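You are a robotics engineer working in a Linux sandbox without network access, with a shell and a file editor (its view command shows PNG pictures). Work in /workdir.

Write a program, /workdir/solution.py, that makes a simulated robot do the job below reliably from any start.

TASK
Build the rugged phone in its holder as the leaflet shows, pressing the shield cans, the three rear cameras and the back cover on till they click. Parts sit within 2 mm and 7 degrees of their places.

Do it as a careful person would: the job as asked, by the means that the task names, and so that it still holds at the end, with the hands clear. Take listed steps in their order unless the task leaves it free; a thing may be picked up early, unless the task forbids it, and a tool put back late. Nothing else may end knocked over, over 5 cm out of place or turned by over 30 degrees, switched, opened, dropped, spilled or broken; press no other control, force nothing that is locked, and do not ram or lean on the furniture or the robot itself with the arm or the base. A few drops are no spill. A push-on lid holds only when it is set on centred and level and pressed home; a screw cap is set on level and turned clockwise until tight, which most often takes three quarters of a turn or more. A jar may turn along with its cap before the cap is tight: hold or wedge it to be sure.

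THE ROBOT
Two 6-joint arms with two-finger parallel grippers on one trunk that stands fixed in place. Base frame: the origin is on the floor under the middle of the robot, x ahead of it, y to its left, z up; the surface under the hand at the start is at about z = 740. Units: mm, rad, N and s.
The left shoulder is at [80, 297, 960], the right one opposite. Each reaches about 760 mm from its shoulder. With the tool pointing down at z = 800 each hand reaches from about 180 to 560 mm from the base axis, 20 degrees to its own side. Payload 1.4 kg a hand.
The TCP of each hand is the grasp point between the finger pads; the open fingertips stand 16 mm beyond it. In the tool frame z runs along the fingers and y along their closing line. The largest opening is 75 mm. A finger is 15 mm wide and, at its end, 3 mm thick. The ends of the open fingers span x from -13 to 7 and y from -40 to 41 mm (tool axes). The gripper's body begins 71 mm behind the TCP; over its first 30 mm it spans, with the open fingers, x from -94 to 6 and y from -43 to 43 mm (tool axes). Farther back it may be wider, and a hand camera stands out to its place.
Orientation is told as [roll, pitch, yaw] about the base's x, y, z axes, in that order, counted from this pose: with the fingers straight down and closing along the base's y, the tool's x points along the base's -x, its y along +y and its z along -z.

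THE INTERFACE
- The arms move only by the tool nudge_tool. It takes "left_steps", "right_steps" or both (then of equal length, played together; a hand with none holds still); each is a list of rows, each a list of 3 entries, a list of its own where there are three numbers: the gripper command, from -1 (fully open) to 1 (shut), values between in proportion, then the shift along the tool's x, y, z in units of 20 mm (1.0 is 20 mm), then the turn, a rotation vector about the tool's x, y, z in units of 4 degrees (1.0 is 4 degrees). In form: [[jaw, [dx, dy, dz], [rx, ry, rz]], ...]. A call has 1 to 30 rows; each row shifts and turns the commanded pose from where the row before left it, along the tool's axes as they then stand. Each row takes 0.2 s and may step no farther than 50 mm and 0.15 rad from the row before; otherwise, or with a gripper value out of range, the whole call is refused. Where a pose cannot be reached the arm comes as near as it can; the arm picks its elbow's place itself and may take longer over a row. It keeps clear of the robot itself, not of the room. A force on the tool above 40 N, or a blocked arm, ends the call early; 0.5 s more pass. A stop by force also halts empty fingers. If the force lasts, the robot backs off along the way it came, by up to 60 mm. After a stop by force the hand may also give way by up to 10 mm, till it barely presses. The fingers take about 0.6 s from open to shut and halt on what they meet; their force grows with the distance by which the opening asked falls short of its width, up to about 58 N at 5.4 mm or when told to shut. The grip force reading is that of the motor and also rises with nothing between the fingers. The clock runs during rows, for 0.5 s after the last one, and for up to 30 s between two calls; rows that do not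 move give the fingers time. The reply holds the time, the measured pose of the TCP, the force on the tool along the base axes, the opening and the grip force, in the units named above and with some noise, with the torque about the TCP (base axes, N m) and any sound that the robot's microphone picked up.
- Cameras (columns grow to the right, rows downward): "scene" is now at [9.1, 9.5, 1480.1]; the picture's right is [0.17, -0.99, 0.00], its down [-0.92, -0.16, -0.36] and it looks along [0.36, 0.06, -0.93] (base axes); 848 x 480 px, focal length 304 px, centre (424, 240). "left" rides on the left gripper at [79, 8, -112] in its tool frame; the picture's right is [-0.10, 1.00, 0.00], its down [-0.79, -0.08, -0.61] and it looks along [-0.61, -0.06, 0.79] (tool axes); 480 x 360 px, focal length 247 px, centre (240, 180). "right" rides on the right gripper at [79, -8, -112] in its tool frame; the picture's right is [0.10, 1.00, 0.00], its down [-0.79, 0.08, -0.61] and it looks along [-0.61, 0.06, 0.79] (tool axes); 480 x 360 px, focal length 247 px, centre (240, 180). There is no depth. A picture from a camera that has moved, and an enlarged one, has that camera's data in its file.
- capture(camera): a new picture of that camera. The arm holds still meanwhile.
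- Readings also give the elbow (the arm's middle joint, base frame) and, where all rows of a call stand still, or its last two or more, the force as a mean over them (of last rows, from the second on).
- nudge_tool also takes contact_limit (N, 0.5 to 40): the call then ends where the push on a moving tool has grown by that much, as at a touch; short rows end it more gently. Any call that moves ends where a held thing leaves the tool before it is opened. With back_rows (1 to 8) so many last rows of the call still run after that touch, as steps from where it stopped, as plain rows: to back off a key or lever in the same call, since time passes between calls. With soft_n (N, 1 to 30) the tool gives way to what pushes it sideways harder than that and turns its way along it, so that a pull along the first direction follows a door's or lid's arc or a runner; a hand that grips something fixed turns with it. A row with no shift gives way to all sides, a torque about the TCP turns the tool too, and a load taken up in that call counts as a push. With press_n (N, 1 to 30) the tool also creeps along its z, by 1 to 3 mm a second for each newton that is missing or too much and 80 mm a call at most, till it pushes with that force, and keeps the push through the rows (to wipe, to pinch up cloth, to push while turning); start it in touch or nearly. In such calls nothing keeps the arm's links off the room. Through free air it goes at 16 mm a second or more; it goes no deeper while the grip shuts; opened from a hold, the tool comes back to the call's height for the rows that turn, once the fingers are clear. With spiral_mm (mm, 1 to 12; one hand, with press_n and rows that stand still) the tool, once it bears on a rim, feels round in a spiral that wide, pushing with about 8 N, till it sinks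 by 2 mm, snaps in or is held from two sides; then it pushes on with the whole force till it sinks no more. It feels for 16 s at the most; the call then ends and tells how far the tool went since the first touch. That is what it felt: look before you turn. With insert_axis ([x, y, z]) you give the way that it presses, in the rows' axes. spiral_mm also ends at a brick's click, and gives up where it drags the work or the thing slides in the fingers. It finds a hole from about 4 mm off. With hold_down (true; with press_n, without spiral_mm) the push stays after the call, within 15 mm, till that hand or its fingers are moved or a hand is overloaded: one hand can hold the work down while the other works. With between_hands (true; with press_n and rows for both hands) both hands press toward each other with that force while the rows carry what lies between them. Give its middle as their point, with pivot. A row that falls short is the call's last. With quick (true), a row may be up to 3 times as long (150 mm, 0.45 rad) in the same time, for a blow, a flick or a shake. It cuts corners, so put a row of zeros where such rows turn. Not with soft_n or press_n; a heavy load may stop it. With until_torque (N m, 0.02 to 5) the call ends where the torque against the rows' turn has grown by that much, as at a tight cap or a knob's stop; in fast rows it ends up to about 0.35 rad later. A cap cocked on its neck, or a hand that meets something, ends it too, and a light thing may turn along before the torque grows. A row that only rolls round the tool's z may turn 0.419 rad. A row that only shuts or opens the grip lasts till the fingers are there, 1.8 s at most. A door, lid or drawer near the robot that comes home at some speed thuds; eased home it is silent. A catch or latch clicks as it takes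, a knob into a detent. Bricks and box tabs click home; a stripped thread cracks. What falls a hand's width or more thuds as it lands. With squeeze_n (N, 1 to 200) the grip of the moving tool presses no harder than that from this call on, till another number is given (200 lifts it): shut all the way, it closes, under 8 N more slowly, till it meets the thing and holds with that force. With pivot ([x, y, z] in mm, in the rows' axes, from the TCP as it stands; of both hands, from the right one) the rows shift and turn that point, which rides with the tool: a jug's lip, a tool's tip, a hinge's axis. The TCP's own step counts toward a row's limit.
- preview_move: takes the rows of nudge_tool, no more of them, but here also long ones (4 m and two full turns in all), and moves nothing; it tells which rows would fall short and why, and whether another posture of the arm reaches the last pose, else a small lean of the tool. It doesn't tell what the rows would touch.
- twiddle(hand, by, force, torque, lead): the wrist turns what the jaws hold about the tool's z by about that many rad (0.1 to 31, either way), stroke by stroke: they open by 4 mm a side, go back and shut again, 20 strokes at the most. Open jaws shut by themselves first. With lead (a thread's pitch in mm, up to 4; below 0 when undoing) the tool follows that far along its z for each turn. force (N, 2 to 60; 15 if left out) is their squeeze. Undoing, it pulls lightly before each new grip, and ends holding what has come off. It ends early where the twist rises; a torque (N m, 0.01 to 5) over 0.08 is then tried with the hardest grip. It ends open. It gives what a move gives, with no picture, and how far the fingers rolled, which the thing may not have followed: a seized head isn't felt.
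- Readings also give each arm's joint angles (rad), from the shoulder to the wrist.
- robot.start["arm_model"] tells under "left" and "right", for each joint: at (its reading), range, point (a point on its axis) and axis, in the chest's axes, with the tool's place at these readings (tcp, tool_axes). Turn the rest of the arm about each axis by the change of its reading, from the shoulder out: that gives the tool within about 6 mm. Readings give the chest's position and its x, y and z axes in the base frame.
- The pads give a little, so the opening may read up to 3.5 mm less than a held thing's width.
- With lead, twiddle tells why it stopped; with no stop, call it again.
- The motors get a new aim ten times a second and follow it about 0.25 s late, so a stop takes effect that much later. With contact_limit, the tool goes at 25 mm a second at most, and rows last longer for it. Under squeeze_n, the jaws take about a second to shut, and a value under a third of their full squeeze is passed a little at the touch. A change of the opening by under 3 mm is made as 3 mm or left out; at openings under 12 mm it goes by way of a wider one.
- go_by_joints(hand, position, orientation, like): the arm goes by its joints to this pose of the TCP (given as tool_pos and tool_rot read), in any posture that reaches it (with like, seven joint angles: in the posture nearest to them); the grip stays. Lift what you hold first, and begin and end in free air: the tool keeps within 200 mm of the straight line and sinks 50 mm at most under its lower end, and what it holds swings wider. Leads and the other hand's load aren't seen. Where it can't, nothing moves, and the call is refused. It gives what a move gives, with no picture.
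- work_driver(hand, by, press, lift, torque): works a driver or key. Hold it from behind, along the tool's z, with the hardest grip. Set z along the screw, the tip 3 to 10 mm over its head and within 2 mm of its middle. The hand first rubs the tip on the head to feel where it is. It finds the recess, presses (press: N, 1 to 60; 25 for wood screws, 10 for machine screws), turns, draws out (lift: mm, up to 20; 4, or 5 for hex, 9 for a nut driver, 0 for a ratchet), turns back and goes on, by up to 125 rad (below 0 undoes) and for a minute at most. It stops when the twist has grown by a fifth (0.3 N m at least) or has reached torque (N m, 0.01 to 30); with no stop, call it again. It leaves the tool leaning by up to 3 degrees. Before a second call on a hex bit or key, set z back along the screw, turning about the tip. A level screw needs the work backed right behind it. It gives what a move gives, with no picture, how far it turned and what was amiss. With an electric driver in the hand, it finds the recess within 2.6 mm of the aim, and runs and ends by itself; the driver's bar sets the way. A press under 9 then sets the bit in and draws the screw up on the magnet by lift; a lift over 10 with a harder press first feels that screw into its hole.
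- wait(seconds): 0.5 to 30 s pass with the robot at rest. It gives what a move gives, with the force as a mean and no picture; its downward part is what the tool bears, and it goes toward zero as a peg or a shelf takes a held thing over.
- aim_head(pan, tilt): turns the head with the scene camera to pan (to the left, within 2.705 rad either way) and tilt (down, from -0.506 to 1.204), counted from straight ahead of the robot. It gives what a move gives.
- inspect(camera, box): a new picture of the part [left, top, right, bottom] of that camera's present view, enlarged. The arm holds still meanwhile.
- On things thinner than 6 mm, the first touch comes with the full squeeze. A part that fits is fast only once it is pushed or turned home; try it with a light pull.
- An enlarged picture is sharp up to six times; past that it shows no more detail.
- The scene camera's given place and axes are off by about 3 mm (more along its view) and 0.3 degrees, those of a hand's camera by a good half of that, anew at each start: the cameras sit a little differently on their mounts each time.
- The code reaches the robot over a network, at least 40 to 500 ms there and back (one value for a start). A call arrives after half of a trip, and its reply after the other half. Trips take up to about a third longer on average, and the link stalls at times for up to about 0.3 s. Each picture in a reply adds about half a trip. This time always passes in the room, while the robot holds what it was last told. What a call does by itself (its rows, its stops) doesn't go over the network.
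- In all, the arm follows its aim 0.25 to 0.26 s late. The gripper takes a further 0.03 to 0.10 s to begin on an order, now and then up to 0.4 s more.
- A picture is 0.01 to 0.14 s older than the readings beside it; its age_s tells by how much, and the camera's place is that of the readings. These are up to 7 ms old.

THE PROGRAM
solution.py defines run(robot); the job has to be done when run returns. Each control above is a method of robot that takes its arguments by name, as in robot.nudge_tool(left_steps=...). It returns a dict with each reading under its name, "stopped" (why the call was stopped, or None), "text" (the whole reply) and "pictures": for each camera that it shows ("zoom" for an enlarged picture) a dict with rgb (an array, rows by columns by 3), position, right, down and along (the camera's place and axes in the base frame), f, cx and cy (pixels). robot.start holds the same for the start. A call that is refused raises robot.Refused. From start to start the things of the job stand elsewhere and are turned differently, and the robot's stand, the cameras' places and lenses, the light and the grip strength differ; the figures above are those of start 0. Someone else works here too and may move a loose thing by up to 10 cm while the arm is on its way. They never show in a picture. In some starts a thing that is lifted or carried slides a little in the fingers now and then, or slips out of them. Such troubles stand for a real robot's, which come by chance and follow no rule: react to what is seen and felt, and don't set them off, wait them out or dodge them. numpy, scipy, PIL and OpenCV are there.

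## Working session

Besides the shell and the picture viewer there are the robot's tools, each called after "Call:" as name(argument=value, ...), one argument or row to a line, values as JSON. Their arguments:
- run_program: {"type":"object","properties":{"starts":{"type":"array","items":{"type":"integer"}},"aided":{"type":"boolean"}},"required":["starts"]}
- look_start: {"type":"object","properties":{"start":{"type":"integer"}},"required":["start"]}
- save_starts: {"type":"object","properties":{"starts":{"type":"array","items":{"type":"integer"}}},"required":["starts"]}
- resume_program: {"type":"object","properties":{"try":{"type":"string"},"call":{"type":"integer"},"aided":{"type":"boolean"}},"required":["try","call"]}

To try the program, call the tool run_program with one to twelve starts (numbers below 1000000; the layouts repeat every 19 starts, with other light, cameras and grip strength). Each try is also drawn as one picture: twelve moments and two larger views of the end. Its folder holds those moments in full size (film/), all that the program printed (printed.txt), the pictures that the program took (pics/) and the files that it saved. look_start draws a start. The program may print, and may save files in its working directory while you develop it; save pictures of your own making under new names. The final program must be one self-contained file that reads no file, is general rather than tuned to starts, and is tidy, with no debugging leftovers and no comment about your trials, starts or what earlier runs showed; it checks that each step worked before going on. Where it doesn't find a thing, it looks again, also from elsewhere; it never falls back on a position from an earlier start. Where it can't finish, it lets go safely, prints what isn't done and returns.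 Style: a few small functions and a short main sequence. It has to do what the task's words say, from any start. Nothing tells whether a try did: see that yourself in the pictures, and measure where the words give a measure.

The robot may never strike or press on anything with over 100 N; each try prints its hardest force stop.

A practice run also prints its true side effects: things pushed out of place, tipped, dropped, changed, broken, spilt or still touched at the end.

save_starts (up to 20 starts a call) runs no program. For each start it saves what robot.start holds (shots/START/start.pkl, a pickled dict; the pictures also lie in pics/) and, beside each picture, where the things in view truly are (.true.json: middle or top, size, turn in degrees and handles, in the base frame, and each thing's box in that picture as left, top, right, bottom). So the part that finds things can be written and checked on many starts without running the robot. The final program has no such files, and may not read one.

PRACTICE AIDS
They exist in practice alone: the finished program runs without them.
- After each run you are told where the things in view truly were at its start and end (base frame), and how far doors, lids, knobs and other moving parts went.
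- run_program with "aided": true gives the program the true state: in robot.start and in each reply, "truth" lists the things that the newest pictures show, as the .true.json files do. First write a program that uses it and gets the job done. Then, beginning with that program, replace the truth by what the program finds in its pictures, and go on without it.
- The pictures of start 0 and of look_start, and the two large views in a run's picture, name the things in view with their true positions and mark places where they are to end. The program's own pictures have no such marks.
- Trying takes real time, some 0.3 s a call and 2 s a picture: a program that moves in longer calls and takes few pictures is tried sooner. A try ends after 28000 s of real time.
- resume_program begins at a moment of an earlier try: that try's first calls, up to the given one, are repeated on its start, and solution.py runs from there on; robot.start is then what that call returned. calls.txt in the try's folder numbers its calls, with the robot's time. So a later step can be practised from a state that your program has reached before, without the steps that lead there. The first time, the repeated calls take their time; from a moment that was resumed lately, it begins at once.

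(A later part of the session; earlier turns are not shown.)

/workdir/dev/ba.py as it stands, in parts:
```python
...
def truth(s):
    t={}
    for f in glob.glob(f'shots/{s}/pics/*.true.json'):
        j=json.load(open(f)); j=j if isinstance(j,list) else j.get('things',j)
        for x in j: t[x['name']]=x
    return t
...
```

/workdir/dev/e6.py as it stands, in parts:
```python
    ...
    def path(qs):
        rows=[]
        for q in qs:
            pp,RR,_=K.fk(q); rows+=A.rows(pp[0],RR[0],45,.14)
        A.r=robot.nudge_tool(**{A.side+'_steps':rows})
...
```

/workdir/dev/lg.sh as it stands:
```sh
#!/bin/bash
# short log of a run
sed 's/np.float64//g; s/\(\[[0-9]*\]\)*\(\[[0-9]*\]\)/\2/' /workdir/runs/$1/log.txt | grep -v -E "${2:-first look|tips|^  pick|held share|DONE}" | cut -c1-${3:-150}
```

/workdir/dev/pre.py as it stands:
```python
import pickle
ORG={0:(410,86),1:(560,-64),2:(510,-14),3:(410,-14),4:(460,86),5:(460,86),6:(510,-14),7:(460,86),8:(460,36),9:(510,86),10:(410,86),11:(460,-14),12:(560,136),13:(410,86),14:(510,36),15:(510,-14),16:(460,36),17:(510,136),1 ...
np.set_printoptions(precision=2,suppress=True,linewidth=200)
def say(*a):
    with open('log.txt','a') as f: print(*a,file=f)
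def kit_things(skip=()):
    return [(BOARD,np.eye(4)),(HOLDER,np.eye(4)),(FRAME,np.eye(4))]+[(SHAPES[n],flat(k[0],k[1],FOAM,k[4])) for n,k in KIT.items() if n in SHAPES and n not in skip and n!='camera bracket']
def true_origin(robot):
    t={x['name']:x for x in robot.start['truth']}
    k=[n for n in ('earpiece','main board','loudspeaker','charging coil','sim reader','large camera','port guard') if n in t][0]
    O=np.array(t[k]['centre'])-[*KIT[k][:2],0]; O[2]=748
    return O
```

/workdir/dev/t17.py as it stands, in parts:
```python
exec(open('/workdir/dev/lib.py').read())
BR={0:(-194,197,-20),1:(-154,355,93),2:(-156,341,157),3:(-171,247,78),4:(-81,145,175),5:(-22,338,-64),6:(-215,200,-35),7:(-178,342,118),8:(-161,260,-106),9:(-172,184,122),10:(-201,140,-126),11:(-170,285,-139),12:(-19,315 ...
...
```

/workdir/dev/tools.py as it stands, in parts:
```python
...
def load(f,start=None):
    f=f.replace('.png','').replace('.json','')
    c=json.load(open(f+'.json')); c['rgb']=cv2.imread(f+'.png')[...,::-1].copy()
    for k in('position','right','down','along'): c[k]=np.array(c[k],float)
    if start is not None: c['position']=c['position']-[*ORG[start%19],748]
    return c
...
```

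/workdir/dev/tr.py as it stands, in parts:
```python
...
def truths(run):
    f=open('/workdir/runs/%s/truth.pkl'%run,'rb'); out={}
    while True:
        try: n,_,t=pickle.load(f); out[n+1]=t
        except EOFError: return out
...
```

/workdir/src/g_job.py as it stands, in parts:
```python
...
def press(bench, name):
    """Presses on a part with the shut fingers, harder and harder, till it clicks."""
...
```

```bash
cd /workdir; dev/lg.sh 039_start20 'tips|first look|settle|DONE|    see|gripped|  press|risen|  on ' 150 | awk 'NR<=110'
```

```text
[2]mat scene [566.87 -62.9  747.64] 0.25 0.77
mount right [ -80. -180.   36.] [ 0.8  -0.72  0.95] [0.87]
[3]  search back cover [-124.4    0.     0. ] 0.509 [-185.17    6.15    0.  ] 6
mount left [-100.  180.   36.] [-1.84 -0.37 -2.81] [0.67]
[8]   examined back cover [0.95 0.12 0.69 0.19] [-183.59    7.12   -0.64] 3.9 lean 0.5 evidence 0.67 ground [0. 0.]
[9]   level 0.92 [-183.91    6.86   -0.04] 4.0
[10]  search camera bracket [-132.  160.    0.] 0.133 [  2.62 166.92   0.  ] -180
[15]   examined camera bracket [0.27 0.14 0.13 0.09] [  8.55 160.57   0.32] -0.7 lean 11.9 evidence -0.02 ground [ 9.3 11.8]
  not found: this is not the camera bracket
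[16]  search camera bracket [-150   90    0] 0.106 [-193.85   75.38    0.  ] 6
  not found: nothing here looks like the camera bracket
[17]  search camera bracket [-150  260    0] 0.162 [-156.15  358.46    0.  ] -174
[22]   examined camera bracket [0.63 0.06 0.42 0.03] [-153.78  353.64   -1.36] -177.4 lean 24.5 evidence 0.76 ground [-8.  0.]
main board left 0 35 cost 4.18 [(22.0), (12.0)]  clock 142.9
  down 0 rim 7.9 [0.74 0.7 ] [ 0.88 -0.42  7.78] [-0.2 -0.4 -0. ] F [-3.7  1.8  8.9]  width 34.0
  down 1 rim 7.9 [0.75 0.7 ] [ 0.17 -0.1   0.7 ] [-0.  -0.2 -0.4] F [-3.5  2.4  7.5]  width 34.0
  left [ 0.37 -0.11  0.39] [ 0.2 -0.1 -0.4]
headphone socket left 0 20 cost 1.04 [(22.0), 12] ('via', array([  0., 200.,   0.]), (0.0)) clock 195.7
  down 0 rim 0.0 [0.7  0.67] [-0.62  1.33 -0.41] [-0.1  0.2 -0.3] F [-2.1 -0.1  7.3]  width 10.9
  left [-0.31  1.14 -0.38] [ 0.1 -0.8  0.2]
AGAIN headphone socket [ 25.69 127.14 -15.78] [ 0.1 -0.8  0.2]
headphone socket left 270 30 cost 3.03 [(22.0), (12.0)]  clock 229.2
  down 0 rim 1.5 [0.72 0.66] [ 0.74 -0.32  0.02] [-0.2 -0.4 -0.4] F [ 0.3 -0.6  4.6]  width 13.9
  left [0.11 0.19 0.07] [ 0.7 -0.4 -0.1]
earpiece left 270 40 cost 7.9 [(22.0), (8.0)]  clock 288.5
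  down 0 rim 1.5 [0.64 0.58] [ 0.09 -0.37  0.57] [-0.3  0.  -0.2] F [-2.9 -0.1  3.9]  width 19.0
  left [ -1.88 -10.84   1.58] [ 0.3  0.1 -0.3]
FAILED earpiece the earpiece lies amiss [('left', 28.1), ('right', 75.0)] False
[42]   examined earpiece [0.62 0.38 0.62 0.38] [-0.61 74.26 16.28] -0.0 lean 0.8 evidence 0.71 ground [15.45 15.45]
[43]   level 0.77 [ 0.29 73.93 15.47] -0.1
selfie camera left 0 35 cost 6.38 [(22.0), (5.0)]  clock 363.7
  down 0 rim 1.5 [0.71 0.64] [ 0.34 -0.02  0.12] [-0.1  0.  -0.2] F [ 2.1 -1.8  6.4]  width 10.9
  left [0.09 0.48 0.07] [ 0.1 -0.4  0.6]
long shield can left 0 30 cost 3.92 [(22.0), (12.0)]  clock 429.8
  down 0 rim 2.5 [0.74 0.61] [ 0.42 -0.46  1.46] [-0.2  0.1 -0.3] F [ 0.4 -0.9  4.6]  width 8.8
  left [ 0.19 -0.    1.44] [-0.4 -0.7 -0.2]
short shield can left 0 5 cost 0.2 [(22.0), 12] ('via', array([-60., 140.,   0.]), (15.000000000000002)) clock 489.7
  down 0 rim 0.0 [0.72 0.71] [ 0.24  0.62 -0.94] [-0.2  0.   0. ] F [-1.  -0.7  5.1]  width 8.8
  left [ 0.35  0.53 -0.91] [-0.2 -1.6  0.4]
AGAIN short shield can [-74.83 103.22 -20.53] [-0.2 -1.5 15.8]
short shield can right 0 30 cost 3.66 [(22.0), (12.0)]  clock 517.9
  down 0 rim 1.4 [0.77 0.63] [1.11 0.   1.59] [ 0.5  0.1 -0.1] F [2.4 1.7 6.1]  width 8.8
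  left [-0.06  0.02  1.53] [ 0.1 -0.8 -0.1]
large camera left 0 25 cost 4.23 [(22.0), (12.0)]  clock 580.3
  down 0 rim 2.5 [0.75 0.66] [ 0.81 -0.32  0.72] [-0.3 -0.  -0.1] F [-0.9  1.   5.9]  width 16.0
  left [0.51 0.36 0.79] [-0.4  0.9 -0.4]
medium camera left 0 35 cost 4.18 [(22.0), (12.0)]  clock 697.3
  down 0 rim 1.4 [0.71 0.59] [ 1.02 -0.25  0.52] [-0.3 -0.2 -0.1] F [ 0.  -1.4  6.4]  width 12.9
  left [1.31 0.06 0.58] [-1.  -0.8 -0.4]
small camera left 0 35 cost 5.98 [(22.0), (5.0)]  clock 796.8
  down 0 rim 1.4 [0.64 0.59] [ 0.68 -0.24  0.87] [-0.3 -0.1 -0.2] F [ 2.9 -2.1  5.4]  width 10.9
  left [ 0.68 -0.28  0.91] [ 0.   1.4 -0.6]
AGAIN small camera [ 0.68 -0.28  0.91] [ 0.   1.4 -0.6]
small camera right 0 35 cost 8.49 [(3.5), (5.0)]  clock 940.0
FAILED small camera the small camera is not where it was [('left', 16.8), ('right', 16.0)] False
[77]   examined small camera [0.75 0.74 0.74 0.72] [22.42 53.54 20.82] -2.9 lean 1.6 evidence 0.31 ground [19.43 19.47]
[78]   level 0.51 [23.51 54.28 19.48] -3.3
AGAIN small camera [0.59 0.55 0.08] [-0.3  0.  -2.9]
small camera right 0 35 cost 9.39 [(5.0), (5.0)]  clock 1048.3
  down 0 rim 1.4 [0.74 0.67] [ 0.76 -0.23 -0.06] [ 0.4 -0.1  0.2] F [-3.2 -0.8  3.5]  width 11.1
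  left [ 1.75 -0.26  0.06] [-0.3 -0.4  1. ]
AGAIN small camera [ 1.75 -0.26  0.06] [-0.3 -0.4  1. ]
small camera right 0 35 cost 9.61 [(5.0), (5.0)]  clock 1136.4
  down 0 rim 1.4 [0.73 0.63] [2.37 0.   0.2 ] [ 0.4 -0.4 -0.2] F [-0.7  1.7  5.3]  width 11.1
  down 1 rim 1.4 [0.76 0.7 ] [0.13 1.35 0.86] [0.2 0.  0.5] F [-1.6 -1.1  5.3]  width 11.1
  left [0.49 0.88 0.92] [ 0.5  0.9 -0.9]
AGAIN small camera [0.49 0.88 0.92] [ 0.5  0.9 -0.9]
small camera right 0 35 cost 7.2 [(5.0), (5.0)]  clock 1232.5
  down 0 rim 1.4 [0.75 0.69] [ 0.79 -0.25  0.7 ] [ 0.3 -0.   0.3] F [-1.7 -1.4  6.2]  width 10.9
  left [ 0.52 -0.14  0.73] [-1.1 -0.  -0.4]
camera bracket left 180 5 cost 10.03 [(3.5), 12] ('via', array([-160.,  240.,    0.]), (75.0)) clock 899.8
  down 0 rim 0.0 [0.77 0.78] [0.2  0.76 0.97] [0.2 0.3 0. ] F [-0.3 -0.2  7.5]  width 34.0
  left [0.4  0.67 0.96] [ 0.6  0.3 -0.2]
AGAIN camera bracket [-160.55  193.06  -17.89] [ 0.3  0.7 74.8]
camera bracket right 0 30 cost 3.05 [(22.0), (12.0)]  clock 1335.8
  down 0 rim 9.0 [0.75 0.65] [ 1.71 -0.23  3.84] [ 0.2 -0.3  0.3] F [-5.7 -1.8  6.7]  width 34.0
  down 1 rim 9.0 [0.78 0.71] [-0.23 -0.51  0.73] [-0.   0.1  0.2] F [-3.7 -1.3  6.1]  width 34.0
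  left [ 0.71 -0.46  0.73] [-0.2  0.4 -0.1]
loudspeaker right 0 20 cost 1.74 [(22.0), (5.0)]  clock 1423.3
  down 0 rim 1.5 [0.79 0.71] [ 2.55 -0.01  2.13] [ 0.2 -0.4 -0.1] F [-1.4  0.1  7.4]  width 13.9
  down 1 rim 1.5 [0.8  0.68] [-0.44  0.07  1.11] [ 0.4  0.1 -0.1] F [-2.9 -0.8  6.4]  width 13.9
  left [-1.45 -0.33  1.02] [-0.1  0.4 -0.6]
vibration motor right 0 20 cost 1.04 [(22.0), (12.0)]  clock 1509.7
  down 0 rim 1.5 [0.78 0.69] [-0.38 -0.53  2.11] [ 0.3  0.1 -0. ] F [-4.  -1.4  6. ]  width 11.7
  down 1 rim 1.5 [0.77 0.69] [-0.26  0.59  2.21] [ 0.3 -0.1  0.1] F [2.8 1.7 8.4]  width 11.7
  down 2 rim 1.5 [0.78 0.69] [-1.48  0.19  2.62] [0.4 0.2 0. ] F [0.2 0.8 7.3]  width 11.7
  down 3 rim 1.5 [0.78 0.69] [-0.86 -0.57  2.17] [ 0.2  0.1 -0.1] F [-0.9  0.1  6.7]  width 11.6
FAILED vibration motor the vibration motor does not seat [('left', 46.9), ('right', 11.6)] True
  laying aside vibration motor 1.9063079777365493 [ -40. -120.    0.]
  down 0 rim 0.0 [0.8  0.77] [ 0.65 -0.41 -0.12] [0.1 0.1 0.1] F [0.8 1.2 8.4]  width 11.6
[111]   examined vibration motor [0.98 0.97 0.98 0.97] [ -39.94 -119.92   -0.28] 0.4 lean 0.8 evidence 0.44 ground [0. 0.]
[112]   level 0.79 [ -40.16 -119.97   -0.03] 0.4
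AGAIN vibration motor [-45.16 -63.47 -15.43] [-0.  -0.1  0.4]
vibration motor right 0 20 cost 1.61 [(12.0), (12.0)]  clock 1603.0
  down 0 rim 1.5 [0.77 0.67] [ 0.56 -0.08  0.19] [ 0.3 -0.1  0.1] F [-4.4 -0.7  4.5]  width 11.7
  left [0.31 0.04 0.21] [-0.  -0.5  0.1]
sim reader right 0 25 cost 2.17 [(22.0), (12.0)]  clock 1642.5
  down 0 rim 1.5 [0.75 0.73] [-0.28  0.39  1.45] [ 0.3 -0.2  0.2] F [-3.  -1.8  5.5]  width 13.9
  left [-2.11 -0.21  1.41] [-0.1 -0.5 -0.4]
FAILED sim reader the sim reader lies amiss [('left', 46.9), ('right', 26.9)] False
[125]   examined sim reader [0.8  0.42 0.8  0.42] [ 26.34 -56.47  15.26] -0.6 lean 1.2 evidence 0.65 ground [15.45 15.45]
[126]   level 0.77 [ 26.01 -56.52  15.44] -0.4
charge port board right 270 0 cost 1.81 [(22.0), (12.0)]  clock 1707.7
  down 0 rim 8.0 [0.71 0.57] [-0.59 -0.33 -0.05] [0.5 0.2 0. ] F [-4.5 -0.4  5.3]  width 45.4
  left [-0.41 -0.47  0.  ] [0.3 0.9 0.3]
port guard right 0 15 cost 0.51 [(22.0), (12.0)]  clock 1750.2
  down 0 rim 6.6 [0.79 0.73] [ 0.42 -0.1   0.71] [ 0.3 -0.2  0.1] F [0.2 0.1 5.7]  width 12.9
  left [ 0.31 -0.16  0.59] [ 0.4 -0.1  0.1]
FAILED far antenna strip no grip suits the far antenna strip [('left', 46.9), ('right', 26.0)] False
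[138]   examined far antenna strip [0.97 0.08 0.97 0.08] [ -11.96 -314.99    8.06] 0.2 lean 2.2 evidence 0.39 ground [0.   7.85]
```

```bash
cd /workdir && cat > dev/tl.py <<'E'
# timeline of true moves: tl.py run [names]
import pickle,sys,numpy as np
sys.path.insert(0,'/workdir/dev'); exec(open('/workdir/dev/pre.py').read().split('np.set_print')[0])
run=sys.argv[1]; st=int(run.split('start')[1]); O=np.array([*ORG[st%19],748])
f=open('/workdir/runs/%s/truth.pkl'%run,'rb'); last={}
while True:
    try: n,clock,truth=pickle.load(f)
    except EOFError: break
    seen={}
    for t in truth:
        if sys.argv[2:] and not any(a in t['name'] for a in sys.argv[2:]): continue
        k=t['name']; v=(*(np.array(t['centre'])-O),t.get('yaw',0)+90,t.get('tilt',0))
        if k=='antenna strip':
            k+=str(seen.setdefault(k,0)); seen['antenna strip']+=1
        if k not in last or np.abs(np.subtract(v,last[k])).max()>1.1: print('[%d]'%n,clock,k,np.array(v).round().astype(int)); last[k]=v
E
python3 dev/tl.py 039_start20 earpiece "small cam"; dev/lg.sh 039_start20 'tips|first look|DONE' 170 | sed -n '/^earpiece left/,/^selfie/p;/^small camera left/,/^camera bracket left/p' | grep -v settle
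```

```text
[0] None earpiece [ 43 225  11  90   0]
[36] None earpiece [ 0 77 25  0  1]
[36] None earpiece [ 0 74 19  0  0]
[91] None earpiece [ 2 75 19 -1  0]
[96] None earpiece [  2  91  18 -12  40]
[106] None earpiece [  2  91  18 -12  38]
[132] None earpiece [  3  91  18 -11  36]
earpiece left 270 40 cost 7.9 [(22.0), (8.0)]  clock 288.5
[34]    see [0.62 0.68] 0.91 [0.03 1.57 0.  ] [-0.1  0.   0.1]
[35]    see [0.82 0.84] 0.89 [ 0.21 -1.73  0.01] [-0.1 -0.   0.2]
[36]    see [0.82 0.85] 0.91 [-0.09 -0.08  0.  ] [-0.1 -0.   0.2]
  gripped 19.0 of 20 in hand [ 0.29 -0.08  0.37] [ 0.14 -0.32  0.17]
  down 0 rim 1.5 [0.64 0.58] [ 0.09 -0.37  0.57] [-0.3  0.  -0.2] F [-2.9 -0.1  3.9]  width 19.0
[37]    see [0.62 0.6 ] 0.28 [ 0.04  0.04 -0.  ] [-0.   0.   0.2] | 0.51 [ -1.94 -10.49   0.96] [ 0.6  0.  -0.1]
  left [ -1.88 -10.84   1.58] [ 0.3  0.1 -0.3]
FAILED earpiece the earpiece lies amiss [('left', 28.1), ('right', 75.0)] False
[42]   examined earpiece [0.62 0.38 0.62 0.38] [-0.61 74.26 16.28] -0.0 lean 0.8 evidence 0.71 ground [15.45 15.45]
[43]   level 0.77 [ 0.29 73.93 15.47] -0.1
selfie camera left 0 35 cost 6.38 [(22.0), (5.0)]  clock 363.7
small camera left 0 35 cost 5.98 [(22.0), (5.0)]  clock 796.8
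[65]    see [0.68 0.67] 0.64 [ 1.29 -0.03 -0.  ] [ 0.   0.  -0.4]
[66]    see [0.65 0.6 ] 0.47 [-0.3   0.03 -0.  ] [0.1 0.  0. ]
[67]    see [0.67 0.59] 0.49 [ 0.71 -0.03  0.  ] [0.1 0.  0.3]
  gripped 10.9 of 12 in hand [-0.43  0.55 -0.58] [0.13 0.01 0.34]
  down 0 rim 1.4 [0.64 0.59] [ 0.68 -0.24  0.87] [-0.3 -0.1 -0.2] F [ 2.9 -2.1  5.4]  width 10.9
[68]    see [0.65 0.58] 0.61 [ 0.   -0.03  0.04] [ 0.4  1.5 -0.4]
  left [ 0.68 -0.28  0.91] [ 0.   1.4 -0.6]
  on [ 0.49 -0.59 -0.25]
  press right 8 [28.67 55.33 29.91] F [-2.  -0.7  8.1] False None
  press right 12 [29.09 55.26 29.25] F [-0.7  0.1 12.7] False None
  press right 16 [37.2  59.98 18.94] F [-5.  -2.7 13.5] False None
  press right 20 [37.22 60.46 17.84] F [-8.2 -4.8 19. ] False None
  press right 25 [37.76 60.77 16.35] F [-13.7  -8.6  25.1] False None
  press right 30 [38.52 61.16 21.94] F [1.2 1.4 3.8] False stopped in row 7 (right hand): the arm was blocked (hand on something outside); the commanded pose is now the m
  press right 30 [47.44 66.14 14.17] F [-16.   -8.9  22.2] False None
  risen [31.55 53.63 33.46] [ 2.9  2.  -0.6]
AGAIN small camera [ 0.68 -0.28  0.91] [ 0.   1.4 -0.6]
small camera right 0 35 cost 8.49 [(3.5), (5.0)]  clock 940.0
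[69]    see [0.71 0.6 ] 0.62 [-1.18  0.31  0.  ] [-0.   0.   4.6]
[70]    see [0.73 0.6 ] 0.59 [0.16 0.07 0.  ] [-0.   0.   0.2]
[71]    see [0.73 0.59] 0.63 [0.66 0.1  0.  ] [-0.1  0.  -9.1]
[72]    see [0.72 0.61] 0.44 [0.06 0.12 0.  ] [-0.   0.   1.3] ev 0.29
FAILED small camera the small camera is not where it was [('left', 16.8), ('right', 16.0)] False
[77]   examined small camera [0.75 0.74 0.74 0.72] [22.42 53.54 20.82] -2.9 lean 1.6 evidence 0.31 ground [19.43 19.47]
[78]   level 0.51 [23.51 54.28 19.48] -3.3
  on [ 0.64 -1.01  0.01]
  press right 8 [28.85 56.15 29.74] F [0.5 0.4 9.2] False None
  press right 12 [29.77 56.79 29.08] F [-0.3 -0.2 12.4] False None
  press right 16 [30.1 57.  28.1] F [-4.1 -1.8 17.2] False None
  press right 20 [38.26 60.82 17.53] F [-6.5 -2.7 19.8] False None
  press right 25 [38.48 60.95 16.24] F [-11.3  -6.6  26.4] False None
  press right 30 [39.12 60.86 21.64] F [0.6 0.5 4.4] False stopped in row 9 (right hand): the arm was blocked (hand on something outside); the commanded pose is now the m
  press right 30 [47.41 65.65 13.86] F [-15.7  -9.   23.6] False None
  risen [32.74 53.2  32.92] [ 7.9  3.4 -1. ]
AGAIN small camera [0.59 0.55 0.08] [-0.3  0.  -2.9]
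small camera right 0 35 cost 9.39 [(5.0), (5.0)]  clock 1048.3
[79]    see [0.72 0.6 ] 0.52 [ 1.19 -0.55  0.  ] [-0.  -0.  -5.5]
[80]    see [0.69 0.57] 0.57 [ 0.48  0.04 -0.  ] [0.  0.1 0.3]
[81]    see [0.71 0.6 ] 0.49 [-0.03  0.12 -0.  ] [0.  0.1 0.4]
  gripped 11.1 of 12 in hand [-0.86 -0.01  0.28] [-0.04  0.18  0.41]
  down 0 rim 1.4 [0.74 0.67] [ 0.76 -0.23 -0.06] [ 0.4 -0.1  0.2] F [-3.2 -0.8  3.5]  width 11.1
[82]    see [0.75 0.69] 0.58 [ 0.99 -0.03  0.12] [-0.6 -0.2  0.7] | 0.63 [1.03 0.03 0.12] [-0.7 -0.3 -0.1]
  left [ 1.75 -0.26  0.06] [-0.3 -0.4  1. ]
  on [ 0.85 -0.56 -0.  ]
  press right 8 [30.51 55.7  29.24] F [0.3 1.  8. ] False None
  press right 12 [36.51 57.84 19.12] F [-2.9 -0.9 10.6] False None
  press right 16 [37.19 58.17 18.25] F [-4.9 -2.6 16.5] False None
  press right 20 [37.91 58.33 17.47] F [-5.3 -3.8 20.4] False None
  press right 25 [38.6  58.8  16.39] F [-13.3  -7.6  25.7] False None
  press right 30 [39.17 58.88 21.66] F [1.9 1.7 3.6] False stopped in row 8 (right hand): the arm was blocked (hand on something outside); the commanded pose is now the m
  press right 30 [51.74 63.99 11.36] F [-14.9  -8.1  20.9] False None
  risen [33.85 53.28 32.08] [ 8.5  2.7 -1.5]
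AGAIN small camera [ 1.75 -0.26  0.06] [-0.3 -0.4  1. ]
small camera right 0 35 cost 9.61 [(5.0), (5.0)]  clock 1136.4
[83]    see [0.77 0.66] 0.66 [0.23 0.52 0.  ] [-0.1  0.   2.2]
[84]    see [0.73 0.66] 0.51 [ 0.5   0.48 -0.  ] [-0.  -0.   2.1]
  gripped 11.1 of 12 in hand [ 0.03 -0.76  0.54] [-0.01  0.27  1.94]
  down 0 rim 1.4 [0.73 0.63] [2.37 0.   0.2 ] [ 0.4 -0.4 -0.2] F [-0.7  1.7  5.3]  width 11.1
  down 1 rim 1.4 [0.76 0.7 ] [0.13 1.35 0.86] [0.2 0.  0.5] F [-1.6 -1.1  5.3]  width 11.1
[85]    see [0.77 0.68] 0.47 [ 0.36 -0.48  0.06] [ 0.3  0.8 -1.4]
  left [0.49 0.88 0.92] [ 0.5  0.9 -0.9]
  on [-0.26 -0.67 -0.47]
  press right 8 [27.69 56.07 29.9 ] F [0.  0.1 8.6] False None
  press right 12 [28.23 56.46 29.23] F [-2.1 -0.3 11.4] False None
  press right 16 [29.51 56.93 28.46] F [-4.5 -0.8 13.8] False None
  press right 20 [38.03 60.76 17.69] F [-8.  -4.1 19.3] False None
  press right 25 [38.21 60.99 16.69] F [-12.1  -5.5  26. ] False None
  press right 30 [40.33 61.78 21.78] F [2.3 0.2 3.9] False stopped in row 8 (right hand): the arm was blocked (hand on something outside); the commanded pose is now the m
  press right 30 [47.71 65.51 14.19] F [-16.4  -8.7  21.7] False None
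  risen [32.16 54.48 31.27] [ 2.6  0.3 -1.1]
AGAIN small camera [0.49 0.88 0.92] [ 0.5  0.9 -0.9]
small camera right 0 35 cost 7.2 [(5.0), (5.0)]  clock 1232.5
[86]    see [0.72 0.59] 0.73 [-0.6 -0.6  0. ] [-0.  -0.  10.1]
[87]    see [0.76 0.6 ] 0.5 [0.11 0.08 0.  ] [-0.  -0.   0.4]
[88]    see [0.77 0.64] 0.56 [ 0.16 -0.1   0.  ] [-0.   0.  -4.1]
[89]    see [0.73 0.65] 0.53 [ 0.11 -0.03  0.  ] [0.  0.  0.4]
[90]    see [0.75 0.66] 0.51 [ 0.18 -0.29  0.  ] [ 0.   0.  -1.1]
  gripped 10.9 of 12 in hand [ 0.41 -0.1  -0.  ] [-0.05  0.   -1.08]
  down 0 rim 1.4 [0.75 0.69] [ 0.79 -0.25  0.7 ] [ 0.3 -0.   0.3] F [-1.7 -1.4  6.2]  width 10.9
[91]    see [0.77 0.71] 0.68 [-0.26  0.11  0.03] [-1.4 -0.  -0.7]
  left [ 0.52 -0.14  0.73] [-1.1 -0.  -0.4]
  on [ 0.07  0.15 -0.69]
  press right 8 [27.45 56.06 29.5 ] F [1.3 1.5 9.3] False None
  press right 12 [27.93 56.38 28.52] F [-4.4 -2.  12.7] False None
  press right 16 [30.21 57.86 26.66] F [-5.2 -2.2 14.5] True None
  risen [24.33 51.85 32.16] [-6.9 -4.2 -1.2]
camera bracket left 180 5 cost 10.03 [(3.5), 12] ('via', array([-160.,  240.,    0.]), (75.0)) clock 899.8
```

```bash
cd /workdir && ls runs/039_start20/pics | wc -l; python3 - <<'E'
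import pickle
f=open('/workdir/runs/039_start20/truth.pkl','rb'); k=0
while True:
    try: n,clock,truth=pickle.load(f)
    except EOFError: break
    k+=1
    if 88<=n<=97: print(k,n,[(t['name'][:9],t['centre'],t.get('tilt',0)) for t in truth if t['name'] in('earpiece','small camera','selfie camera')])
E
grep -n -B1 -A14 "True None" runs/039_start20/log.txt | tail -42 | cut -c1-150
```

```text
776
112 88 [('earpiece', [561.0, 11.0, 767.0], 0), ('selfie ca', [587.0, 11.0, 767.0], 0)]
113 89 [('earpiece', [561.0, 11.0, 767.0], 0), ('selfie ca', [587.0, 11.0, 767.0], 0)]
114 90 [('earpiece', [561.0, 11.0, 767.0], 0), ('selfie ca', [587.0, 11.0, 767.0], 0)]
115 90 [('earpiece', [561.0, 11.0, 767.0], 0), ('selfie ca', [587.0, 11.0, 767.0], 0)]
116 90 [('earpiece', [561.0, 10.0, 767.0], 0), ('selfie ca', [588.0, 10.0, 767.0], 0)]
117 91 [('earpiece', [561.0, 10.0, 767.0], 0), ('selfie ca', [588.0, 10.0, 767.0], 0)]
118 91 [('earpiece', [562.0, 11.0, 767.0], 0), ('selfie ca', [588.0, 11.0, 767.0], 0)]
119 92 [('earpiece', [562.0, 11.0, 767.0], 0), ('selfie ca', [588.0, 11.0, 767.0], 0)]
120 93 [('earpiece', [562.0, 11.0, 767.0], 0), ('selfie ca', [588.0, 11.0, 767.0], 0)]
121 93 [('earpiece', [562.0, 11.0, 767.0], 0), ('selfie ca', [588.0, 11.0, 767.0], 0)]
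122 93 [('earpiece', [562.0, 11.0, 767.0], 0), ('selfie ca', [588.0, 11.0, 767.0], 0)]
123 94 [('earpiece', [562.0, 11.0, 767.0], 0), ('selfie ca', [588.0, 11.0, 767.0], 0)]
124 95 [('earpiece', [562.0, 11.0, 767.0], 0), ('selfie ca', [588.0, 11.0, 767.0], 0)]
125 96 [('earpiece', [562.0, 11.0, 767.0], 0), ('selfie ca', [588.0, 11.0, 767.0], 0)]
126 96 [('earpiece', [562.0, 11.0, 767.0], 0), ('selfie ca', [588.0, 11.0, 767.0], 0)]
127 96 [('earpiece', [562.0, 11.0, 767.0], 0), ('selfie ca', [588.0, 11.0, 767.0], 0)]
128 96 [('earpiece', [562.0, 27.0, 766.0], 40), ('selfie ca', [588.0, 11.0, 767.0], 0)]
129 97 [('earpiece', [562.0, 27.0, 766.0], 40), ('selfie ca', [588.0, 11.0, 767.0], 0)]
204-    settle 2 [1.21 0.44 0.3 ]
205-    settle 3 [-1.32 -0.5  -0.32]
206-[63]    see [0.66 0.66] 0.47 [ 0.22 -0.05 -0.  ] [ 0. -0. -0.]
207-    settle 0 [-1.26  0.44  0.03]
208-  gripped 12.9 of 14 in hand [ 0.04 -0.28 -0.43] [ 0.2   0.02 -0.05]
209-    settle 0 [1.24 0.02 5.32]
210-    settle 1 [0.3  0.26 0.33]
211-  down 0 rim 1.4 [0.71 0.59] [ 1.02 -0.25  0.52] [-0.3 -0.2 -0.1] F [ 0.  -1.4  6.4]  width 12.9
--
220-  press right 16 [ 6.34 57.03 28.07] F [-2.3 -0.3 16.5] False None
221:  press right 20 [ 6.43 57.34 26.47] F [-4.6 -1.8 18.6] True None
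222-  risen [ 3.41 53.43 36.52] [3.5 1.8 0. ]
223-DONE medium camera 945
224-small camera left 0 35 cost 5.98 [np.float64(22.0), np.float64(5.0)]  clock 796.8
225-[65]    see [0.68 0.67] 0.64 [ 1.29 -0.03 -0.  ] [ 0.   0.  -0.4]
226-    settle 0 [ 0.54 -3.81 16.81]
227-    settle 1 [ 0.65 -0.5  -0.14]
228-[66]    see [0.65 0.6 ] 0.47 [-0.3   0.03 -0.  ] [0.1 0.  0. ]
229-    settle 0 [ 0.57 -0.12 -0.57]
230-    settle 1 [ 0.55 -0.69  0.22]
231-[67]    see [0.67 0.59] 0.49 [ 0.71 -0.03  0.  ] [0.1 0.  0.3]
232-    settle 0 [ 0.09 -0.7   0.38]
233-  gripped 10.9 of 12 in hand [-0.43  0.55 -0.58] [0.13 0.01 0.34]
234-    settle 0 [1.16 0.28 6.04]
235-    settle 1 [-0.9   0.34 -4.08]
--
376-  press right 12 [27.93 56.38 28.52] F [-4.4 -2.  12.7] False None
377:  press right 16 [30.21 57.86 26.66] F [-5.2 -2.2 14.5] True None
378-  risen [24.33 51.85 32.16] [-6.9 -4.2 -1.2]
379-DONE small camera 1618
380-camera bracket left 180 5 cost 10.03 [np.float64(3.5), 12] ('via', array([-160.,  240.,    0.]), np.float64(75.0)) clock 899.8
381-[92]    see [0.69 0.66] 0.68 [ 0.46 -1.53 -0.  ] [-0.1 -0.1  1.2]
382-    settle 0 [-1.56 -1.44 15.23]
383-    settle 1 [0.16 0.4  0.45]
384-    settle 2 [-0.26  1.04  0.26]
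385-[93]    see [0.67 0.65] 0.61 [ 0.    0.31 -0.01] [-0.1 -0.2 -0.7]
386-    settle 0 [-0.48  0.7   0.29]
387-  gripped 34.0 of 35 in hand [ 0.26 -0.5  -0.54] [ 0.12  0.26 -0.77]
388-    settle 0 [0.16 0.15 4.44]
389-    settle 1 [-0.71 -0.39  0.08]
390-  down 0 rim 0.0 [0.77 0.78] [0.2  0.76 0.97] [0.2 0.3 0. ] F [-0.3 -0.2  7.5]  width 34.0
391-[94]    see [0.74 0.74] 0.5 [ 0.2  -0.08 -0.  ] [ 0.4  0.  -0.2]
```

```bash
cd /workdir && sed -n 392,408p runs/039_start20/log.txt | cut -c1-150; ls runs/039_start20/pics | grep png | sed -n '1,6p'; python3 - <<'E'
import glob,cv2,numpy as np
fs=sorted(glob.glob('/workdir/runs/039_start20/pics/*.png'))
caps=[i for i,f in enumerate(fs) if 'zoom' not in f and not f.split('/')[-1].startswith('000')]
sel=[fs[caps[k]] for k in (125,126,127,128)]+[fs[caps[k]+1] for k in (126,127)]
print(sel)
ims=[cv2.resize(cv2.imread(f),(640,480)) for f in sel]
cv2.imwrite('/workdir/v/a.png',np.vstack([np.hstack(ims[:2]),np.hstack(ims[2:4]),np.hstack(ims[4:])])[::1])
E
```

```text
  left [0.4  0.67 0.96] [ 0.6  0.3 -0.2]
AGAIN camera bracket [-160.55  193.06  -17.89] [ 0.3  0.7 74.8]
camera bracket right 0 30 cost 3.05 [np.float64(22.0), np.float64(12.0)]  clock 1335.8
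[95]    see [0.88 0.88] 0.62 [-0.75 -0.04 -0.03] [-0.3 -0.2 -0.1]
    settle 0 [ 2.02 -2.27 17.72]
    settle 1 [-0.18  0.3   0.22]
[96]    see [0.87 0.89] 0.59 [-0.15 -0.01 -0.03] [-0.2  0.   0.1]
    settle 0 [-0.22 -0.33  0.01]
  gripped 34.0 of 35 in hand [-0.1  -0.08 -0.21] [-0.27 -0.01  0.04]
    settle 0 [-0.5   1.64  7.98]
    settle 1 [-0.53 -1.09 -1.35]
  down 0 rim 9.0 [0.75 0.65] [ 1.71 -0.23  3.84] [ 0.2 -0.3  0.3] F [-5.7 -1.8  6.7]  width 34.0
    settle 0 [ 1.68 -0.23 -8.64]
    settle 1 [-0.23 -0.95 -0.88]
  down 1 rim 9.0 [0.78 0.71] [-0.23 -0.51  0.73] [-0.   0.1  0.2] F [-3.7 -1.3  6.1]  width 34.0
[97]    see [0.77 0.71] 0.6 [0.95 0.05 0.  ] [-0.1  0.3 -0.3]
  left [ 0.71 -0.46  0.73] [-0.2  0.4 -0.1]
000_left.png
000_right.png
000_scene.png
003_scene.png
016_right.png
019_right.png
['/workdir/runs/039_start20/pics/602_right.png', '/workdir/runs/039_start20/pics/606_right.png', '/workdir/runs/039_start20/pics/611_right.png', '/workdir/runs/039_start20/pics/628_right.png', '/workdir/runs/039_start20/pics/607_zoom.png', '/workdir/runs/039_start20/pics/612_zoom.png']
```

View /workdir/v/a.png

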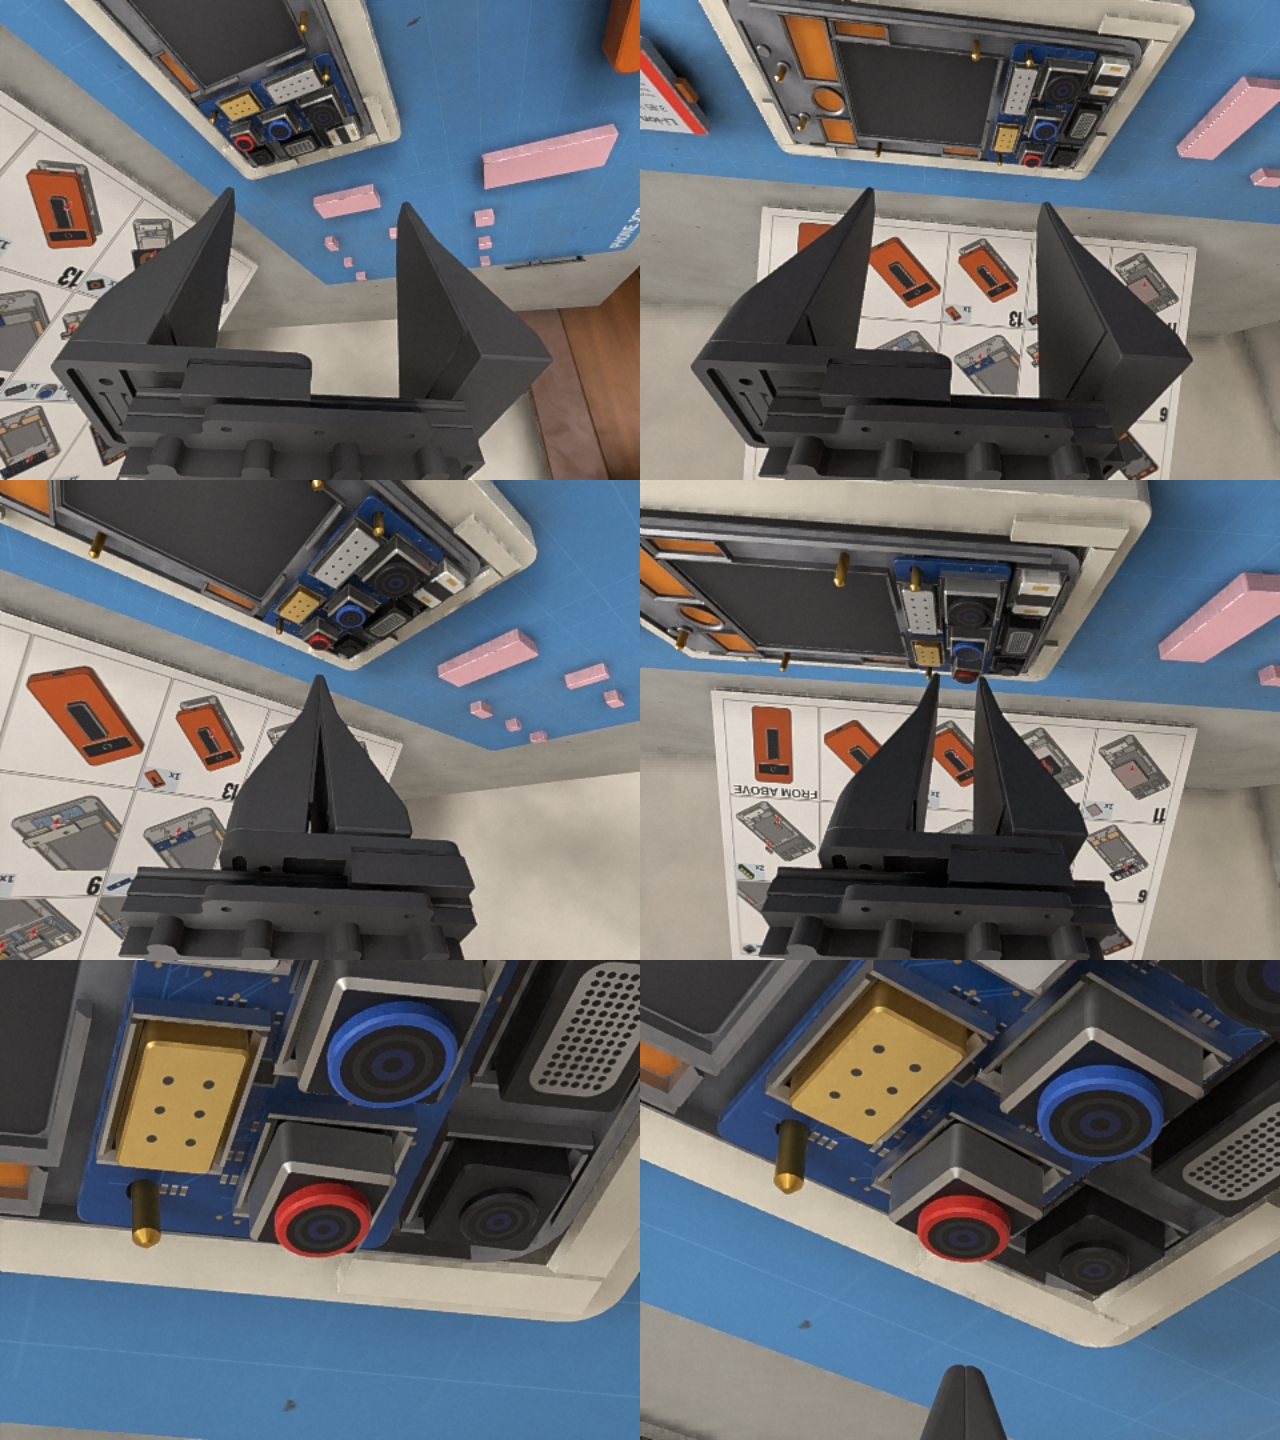

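```bash
cd /workdir && cat > dev/ev.sh <<'E'
#!/bin/bash
# only the notable events of runs
for r in "$@"; do echo "== $r"; sed 's/np.float64//g; s/\(\[[0-9]*\]\)*\(\[[0-9]*\]\)/\2/' /workdir/runs/$r/log.txt | grep -E "FAILED|GAVE|NO BEAR|not found|STOP|down [2-9]|clearing|laying|press.* (25|30) |Trace" | cut -c1-${W:-130} | uniq -c | sed 's/^ *1 //' | head -${N:-25}; done
E
chmod +x dev/ev.sh; dev/ev.sh 039_start31; dev/lg.sh 039_start38 'tips|first look|settle|DONE|  press|risen|  on ' 150 | sed -n '/^\[2\]mat/,/^main board/p;/^small camera/,$p' | head -50
```

```text
== 039_start31
  down 2 rim 7.9 [0.79 0.72] [0.61 0.36 2.02] [-0.1 -0.  -0.1] F [-2.9 -0.2  6.4]  width 34.0
  down 3 rim 7.9 [0.8  0.73] [ 0.35 -0.35  2.1 ] [-0.1 -0.1 -0. ] F [-4.2 -0.3  5.1]  width 34.0
FAILED main board the main board does not seat [('left', 34.0), ('right', 75.1)] True
  laying aside main board 0 [  3.   160.     7.85]
FAILED small camera the small camera lies amiss [('left', 17.0), ('right', 75.1)] False
      2   not found: this is not the small camera
FAILED far antenna strip the far antenna strip is not where it was [('left', 25.9), ('right', 17.0)] False
      8 FAILED far antenna strip the far antenna strip is not where it was [('left', 25.9), ('right', 75.1)] False
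GAVE UP the far antenna strip does not go in
[2]mat scene [402.06  83.96 750.62] 0.48 0.75
mount left [-80. 200.  36.] [ 1.35 -1.57 -0.43] [0.7]
[3]  search back cover [-124.4    0.     0. ] 0.393 [-195.17   44.62    0.  ] -6
mount right [ -80. -180.   36.] [ 0.53 -0.38 -0.15] [0.83]
[8]   examined back cover [0.77 0.17 0.52 0.19] [-194.9    43.89   -0.7 ] -5.9 lean 0.4 evidence 0.61 ground [0. 0.]
[9]   level 0.75 [-194.98   43.9    -0.03] -5.8
[10]  search camera bracket [-132.  160.    0.] 0.293 [-194.31  198.46    0.  ] 72
[15]   examined camera bracket [0.51 0.03 0.39 0.04] [-194.1   197.13    0.54] 70.2 lean 0.6 evidence 0.44 ground [0. 0.]
[16]   level 0.46 [-193.95  197.42    0.03] 70.2
main board left 0 5 cost 0.2 [(22.0), (12.0)]  clock 111.9
small camera left 0 0 cost 0.43 [(22.0), (12.0)]  clock 486.9
[42]    see [0.75 0.79] 0.8 [ 0.05 -0.2  -0.  ] [ 0.  -0.  -0.1]
[43]    see [0.77 0.78] 0.75 [ 0.13 -0.07 -0.  ] [ 0. -0. -0.]
  gripped 10.9 of 12 in hand [-0.37 -0.52 -0.56] [ 0.18 -0.06 -0.19]
  down 0 rim 1.4 [0.71 0.69] [-0.1   0.24 -0.12] [-0.1 -0.2 -0.2] F [ 0.2 -0.8  5.5]  width 10.9
[44]    see [0.7 0.7] 0.86 [ 0.88 -0.75  0.05] [ 0.1 -0.4  1.7]
  left [ 0.78 -0.51 -0.07] [ 0.  -0.5  1.5]
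    body left 0 [-202.45  196.     -3.78] 70 0
    body left 40 [-202.45  196.     -3.78] 70 0
    body left 90 [-202.45  196.     -3.78] 70 0
    body left 0 [-202.21  196.68   -3.34] 70 5
    body left 40 [-202.21  196.68   -3.34] 70 5
    body left 90 [-202.21  196.68   -3.34] 70 5
    body left 0 [-201.97  197.33   -2.9 ] 70 10
    body left 40 [-201.97  197.33   -2.9 ] 70 10
    body left 90 [-201.97  197.33   -2.9 ] 70 10
    body left 0 [-201.75  197.95   -2.48] 70 15
    body left 40 [-201.75  197.95   -2.48] 70 15
    body left 90 [-201.75  197.95   -2.48] 70 15
    body left 0 [-201.54  198.53   -2.06] 70 20
    body left 40 [-201.54  198.53   -2.06] 70 20
    body left 90 [-201.54  198.53   -2.06] 70 20
    body left 0 [-201.43  198.84   -1.65] 70 25
    body left 40 [-201.43  198.84   -1.65] 70 25
    body left 90 [-201.43  198.84   -1.65] 70 25
    body left 0 [-201.33  199.12   -1.26] 70 30
    body left 40 [-201.33  199.12   -1.26] 70 30
    body left 90 [-201.33  199.12   -1.26] 70 30
    body left 0 [-201.24  199.37   -0.89] 70 35
    body left 40 [-201.24  199.37   -0.89] 70 35
    body left 90 [-201.24  199.37   -0.89] 70 35
    body left 0 [-201.33  199.11   -0.55] 70 40
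    body left 40 [-201.33  199.11   -0.55] 70 40
    body left 90 [-201.33  199.11   -0.55] 70 40
    body left 0 [-202.45  196.     -3.78] 70 0
    body left 40 [-202.45  196.     -3.78] 70 0
    body left 90 [-202.45  196.     -3.78] 70 0
    body left 0 [-202.21  196.68   -3.34] 70 5
    body left 40 [-202.21  196.68   -3.34] 70 5
    body left 90 [-202.21  196.68   -3.34] 70 5
```

```bash
cd /workdir && dev/lg.sh 039_start22 'tips|first look|DONE|  press|risen|  on ' 150 | sed -n '/^small camera/,$p' | head -60; python3 dev/tl.py 039_start22 bracket
```

```text
small camera left 270 5 cost 0.45 [(22.0), (8.0)]  clock 603.9
[45]    see [0.7  0.65] 0.68 [-0.15 -0.59 -0.  ] [ 0.  -0.   0.2]
    settle 0 [ 0.89  0.35 14.15]
    settle 1 [-0.21 -0.19 -0.13]
[46]    see [0.71 0.62] 0.57 [ 0.02  0.06 -0.  ] [-0.  -0.  -0.1]
    settle 0 [-0.41 -0.64 -0.88]
    settle 1 [-0.61 -1.23 -0.62]
    settle 2 [ 0.43 -0.74 -0.33]
[47]    see [0.69 0.63] 0.61 [ 0.02 -0.01 -0.  ] [ 0.  -0.   0.2]
    settle 0 [ 0.32 -0.81 -0.48]
  gripped 11.2 of 12 in hand [-0.27  0.61  0.42] [-0.04  0.01  0.1 ]
    settle 0 [-2.71  0.1   6.63]
    settle 1 [ 0.54 -0.36 -1.21]
  down 0 rim 1.4 [0.62 0.54] [-0.3  -0.34  0.35] [-0.  -0.   0.2] F [-0.4 -0.5  5.1]  width 10.9
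[48]    see [0.63 0.47] 0.7 [ 0.82 -0.35  0.03] [ 0.2  0.3 -0.5]
  left [ 0.52 -0.69  0.38] [ 0.2  0.2 -0.3]
    settle 0 [ 0.81  1.92 12.06]
    settle 1 [-1.68 -0.58 -2.22]
    settle 2 [-0.31  0.26 -2.47]
camera bracket left 180 0 cost 4.47 [(22.0), 12] ('via', array([-140.,  260.,    0.]), (75.0)) clock 685.8
[49]    see [0.74 0.72] 0.0 [-0.01  0.13  0.  ] [ 0.   0.  -0.3] ev -0.77
FAILED camera bracket the camera bracket is not where it was [('left', 56.8), ('right', 0.0)] False
[54]   examined camera bracket [0.02 0.   0.01 0.  ] [-174.83  251.1    26.32] 169.8 lean 6.2 evidence -0.68 ground [0. 0.]
  not found: this is not the camera bracket
[55]  search camera bracket [-170.93  246.99    0.  ] 0.268 [-185.55  314.68    0.  ] 174
[60]   examined camera bracket [0.52 0.01 0.36 0.03] [-185.47  313.13    0.41] 175.5 lean 0.2 evidence 0.45 ground [0. 0.]
[61]   level 0.46 [-185.51  313.31    0.03] 175.6
AGAIN camera bracket [-185.51  265.81  -18.82] [  0.2  -0.3 175.6]
    body left 0 [-195.    313.42   -3.76] -4 0
    body left 40 [-195.    313.42   -3.76] -4 0
    body left 90 [-195.    313.42   -3.76] -4 0
    body left 0 [-194.27  313.36   -3.33] -4 5
    body left 40 [-194.27  313.36   -3.33] -4 5
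    body left 90 [-194.27  313.36   -3.33] -4 5
    body left 0 [-193.58  313.31   -2.9 ] -4 10
    body left 40 [-193.58  313.31   -2.9 ] -4 10
    body left 90 [-193.58  313.31   -2.9 ] -4 10
    body left 0 [-192.93  313.25   -2.48] -4 15
    body left 40 [-192.93  313.25   -2.48] -4 15
    body left 90 [-192.93  313.25   -2.48] -4 15
FAILED camera bracket no grip suits the camera bracket [('left', 74.8), ('right', 0.0)] False
[66]   examined camera bracket [0.54 0.01 0.35 0.03] [-185.47  313.09    0.45] 175.5 lean 0.2 evidence 0.45 ground [0. 0.]
[67]   level 0.46 [-185.51  313.29    0.03] 175.7
AGAIN camera bracket [-185.51  265.79  -18.82] [  0.3  -0.2 175.7]
    body left 0 [-194.99  313.4    -3.76] -4 0
    body left 40 [-194.99  313.4    -3.76] -4 0
    body left 90 [-194.99  313.4    -3.76] -4 0
    body left 0 [-194.26  313.34   -3.33] -4 5
    body left 40 [-194.26  313.34   -3.33] -4 5
    body left 90 [-194.26  313.34   -3.33] -4 5
    body left 0 [-193.57  313.29   -2.9 ] -4 10
    body left 40 [-193.57  313.29   -2.9 ] -4 10
    body left 90 [-193.57  313.29   -2.9 ] -4 10
    body left 0 [-192.92  313.24   -2.47] -4 15
    body left 40 [-192.92  313.24   -2.47] -4 15
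    body left 90 [-192.92  313.24   -2.47] -4 15
FAILED camera bracket no grip suits the camera bracket [('left', 74.8), ('right', 0.0)] False
[72]   examined camera bracket [0.48 0.01 0.32 0.03] [-185.37  313.08    0.48] 175.5 lean 0.2 evidence 0.45 ground [0. 0.]
[73]   level 0.41 [-185.4   313.3     0.03] 175.7
AGAIN camera bracket [-185.4   265.8   -18.82] [  0.3  -0.4 175.7]
[0] None camera bracket [-171  247    3  168    0]
[37] None camera bracket [-185  313    3  176    0]
```

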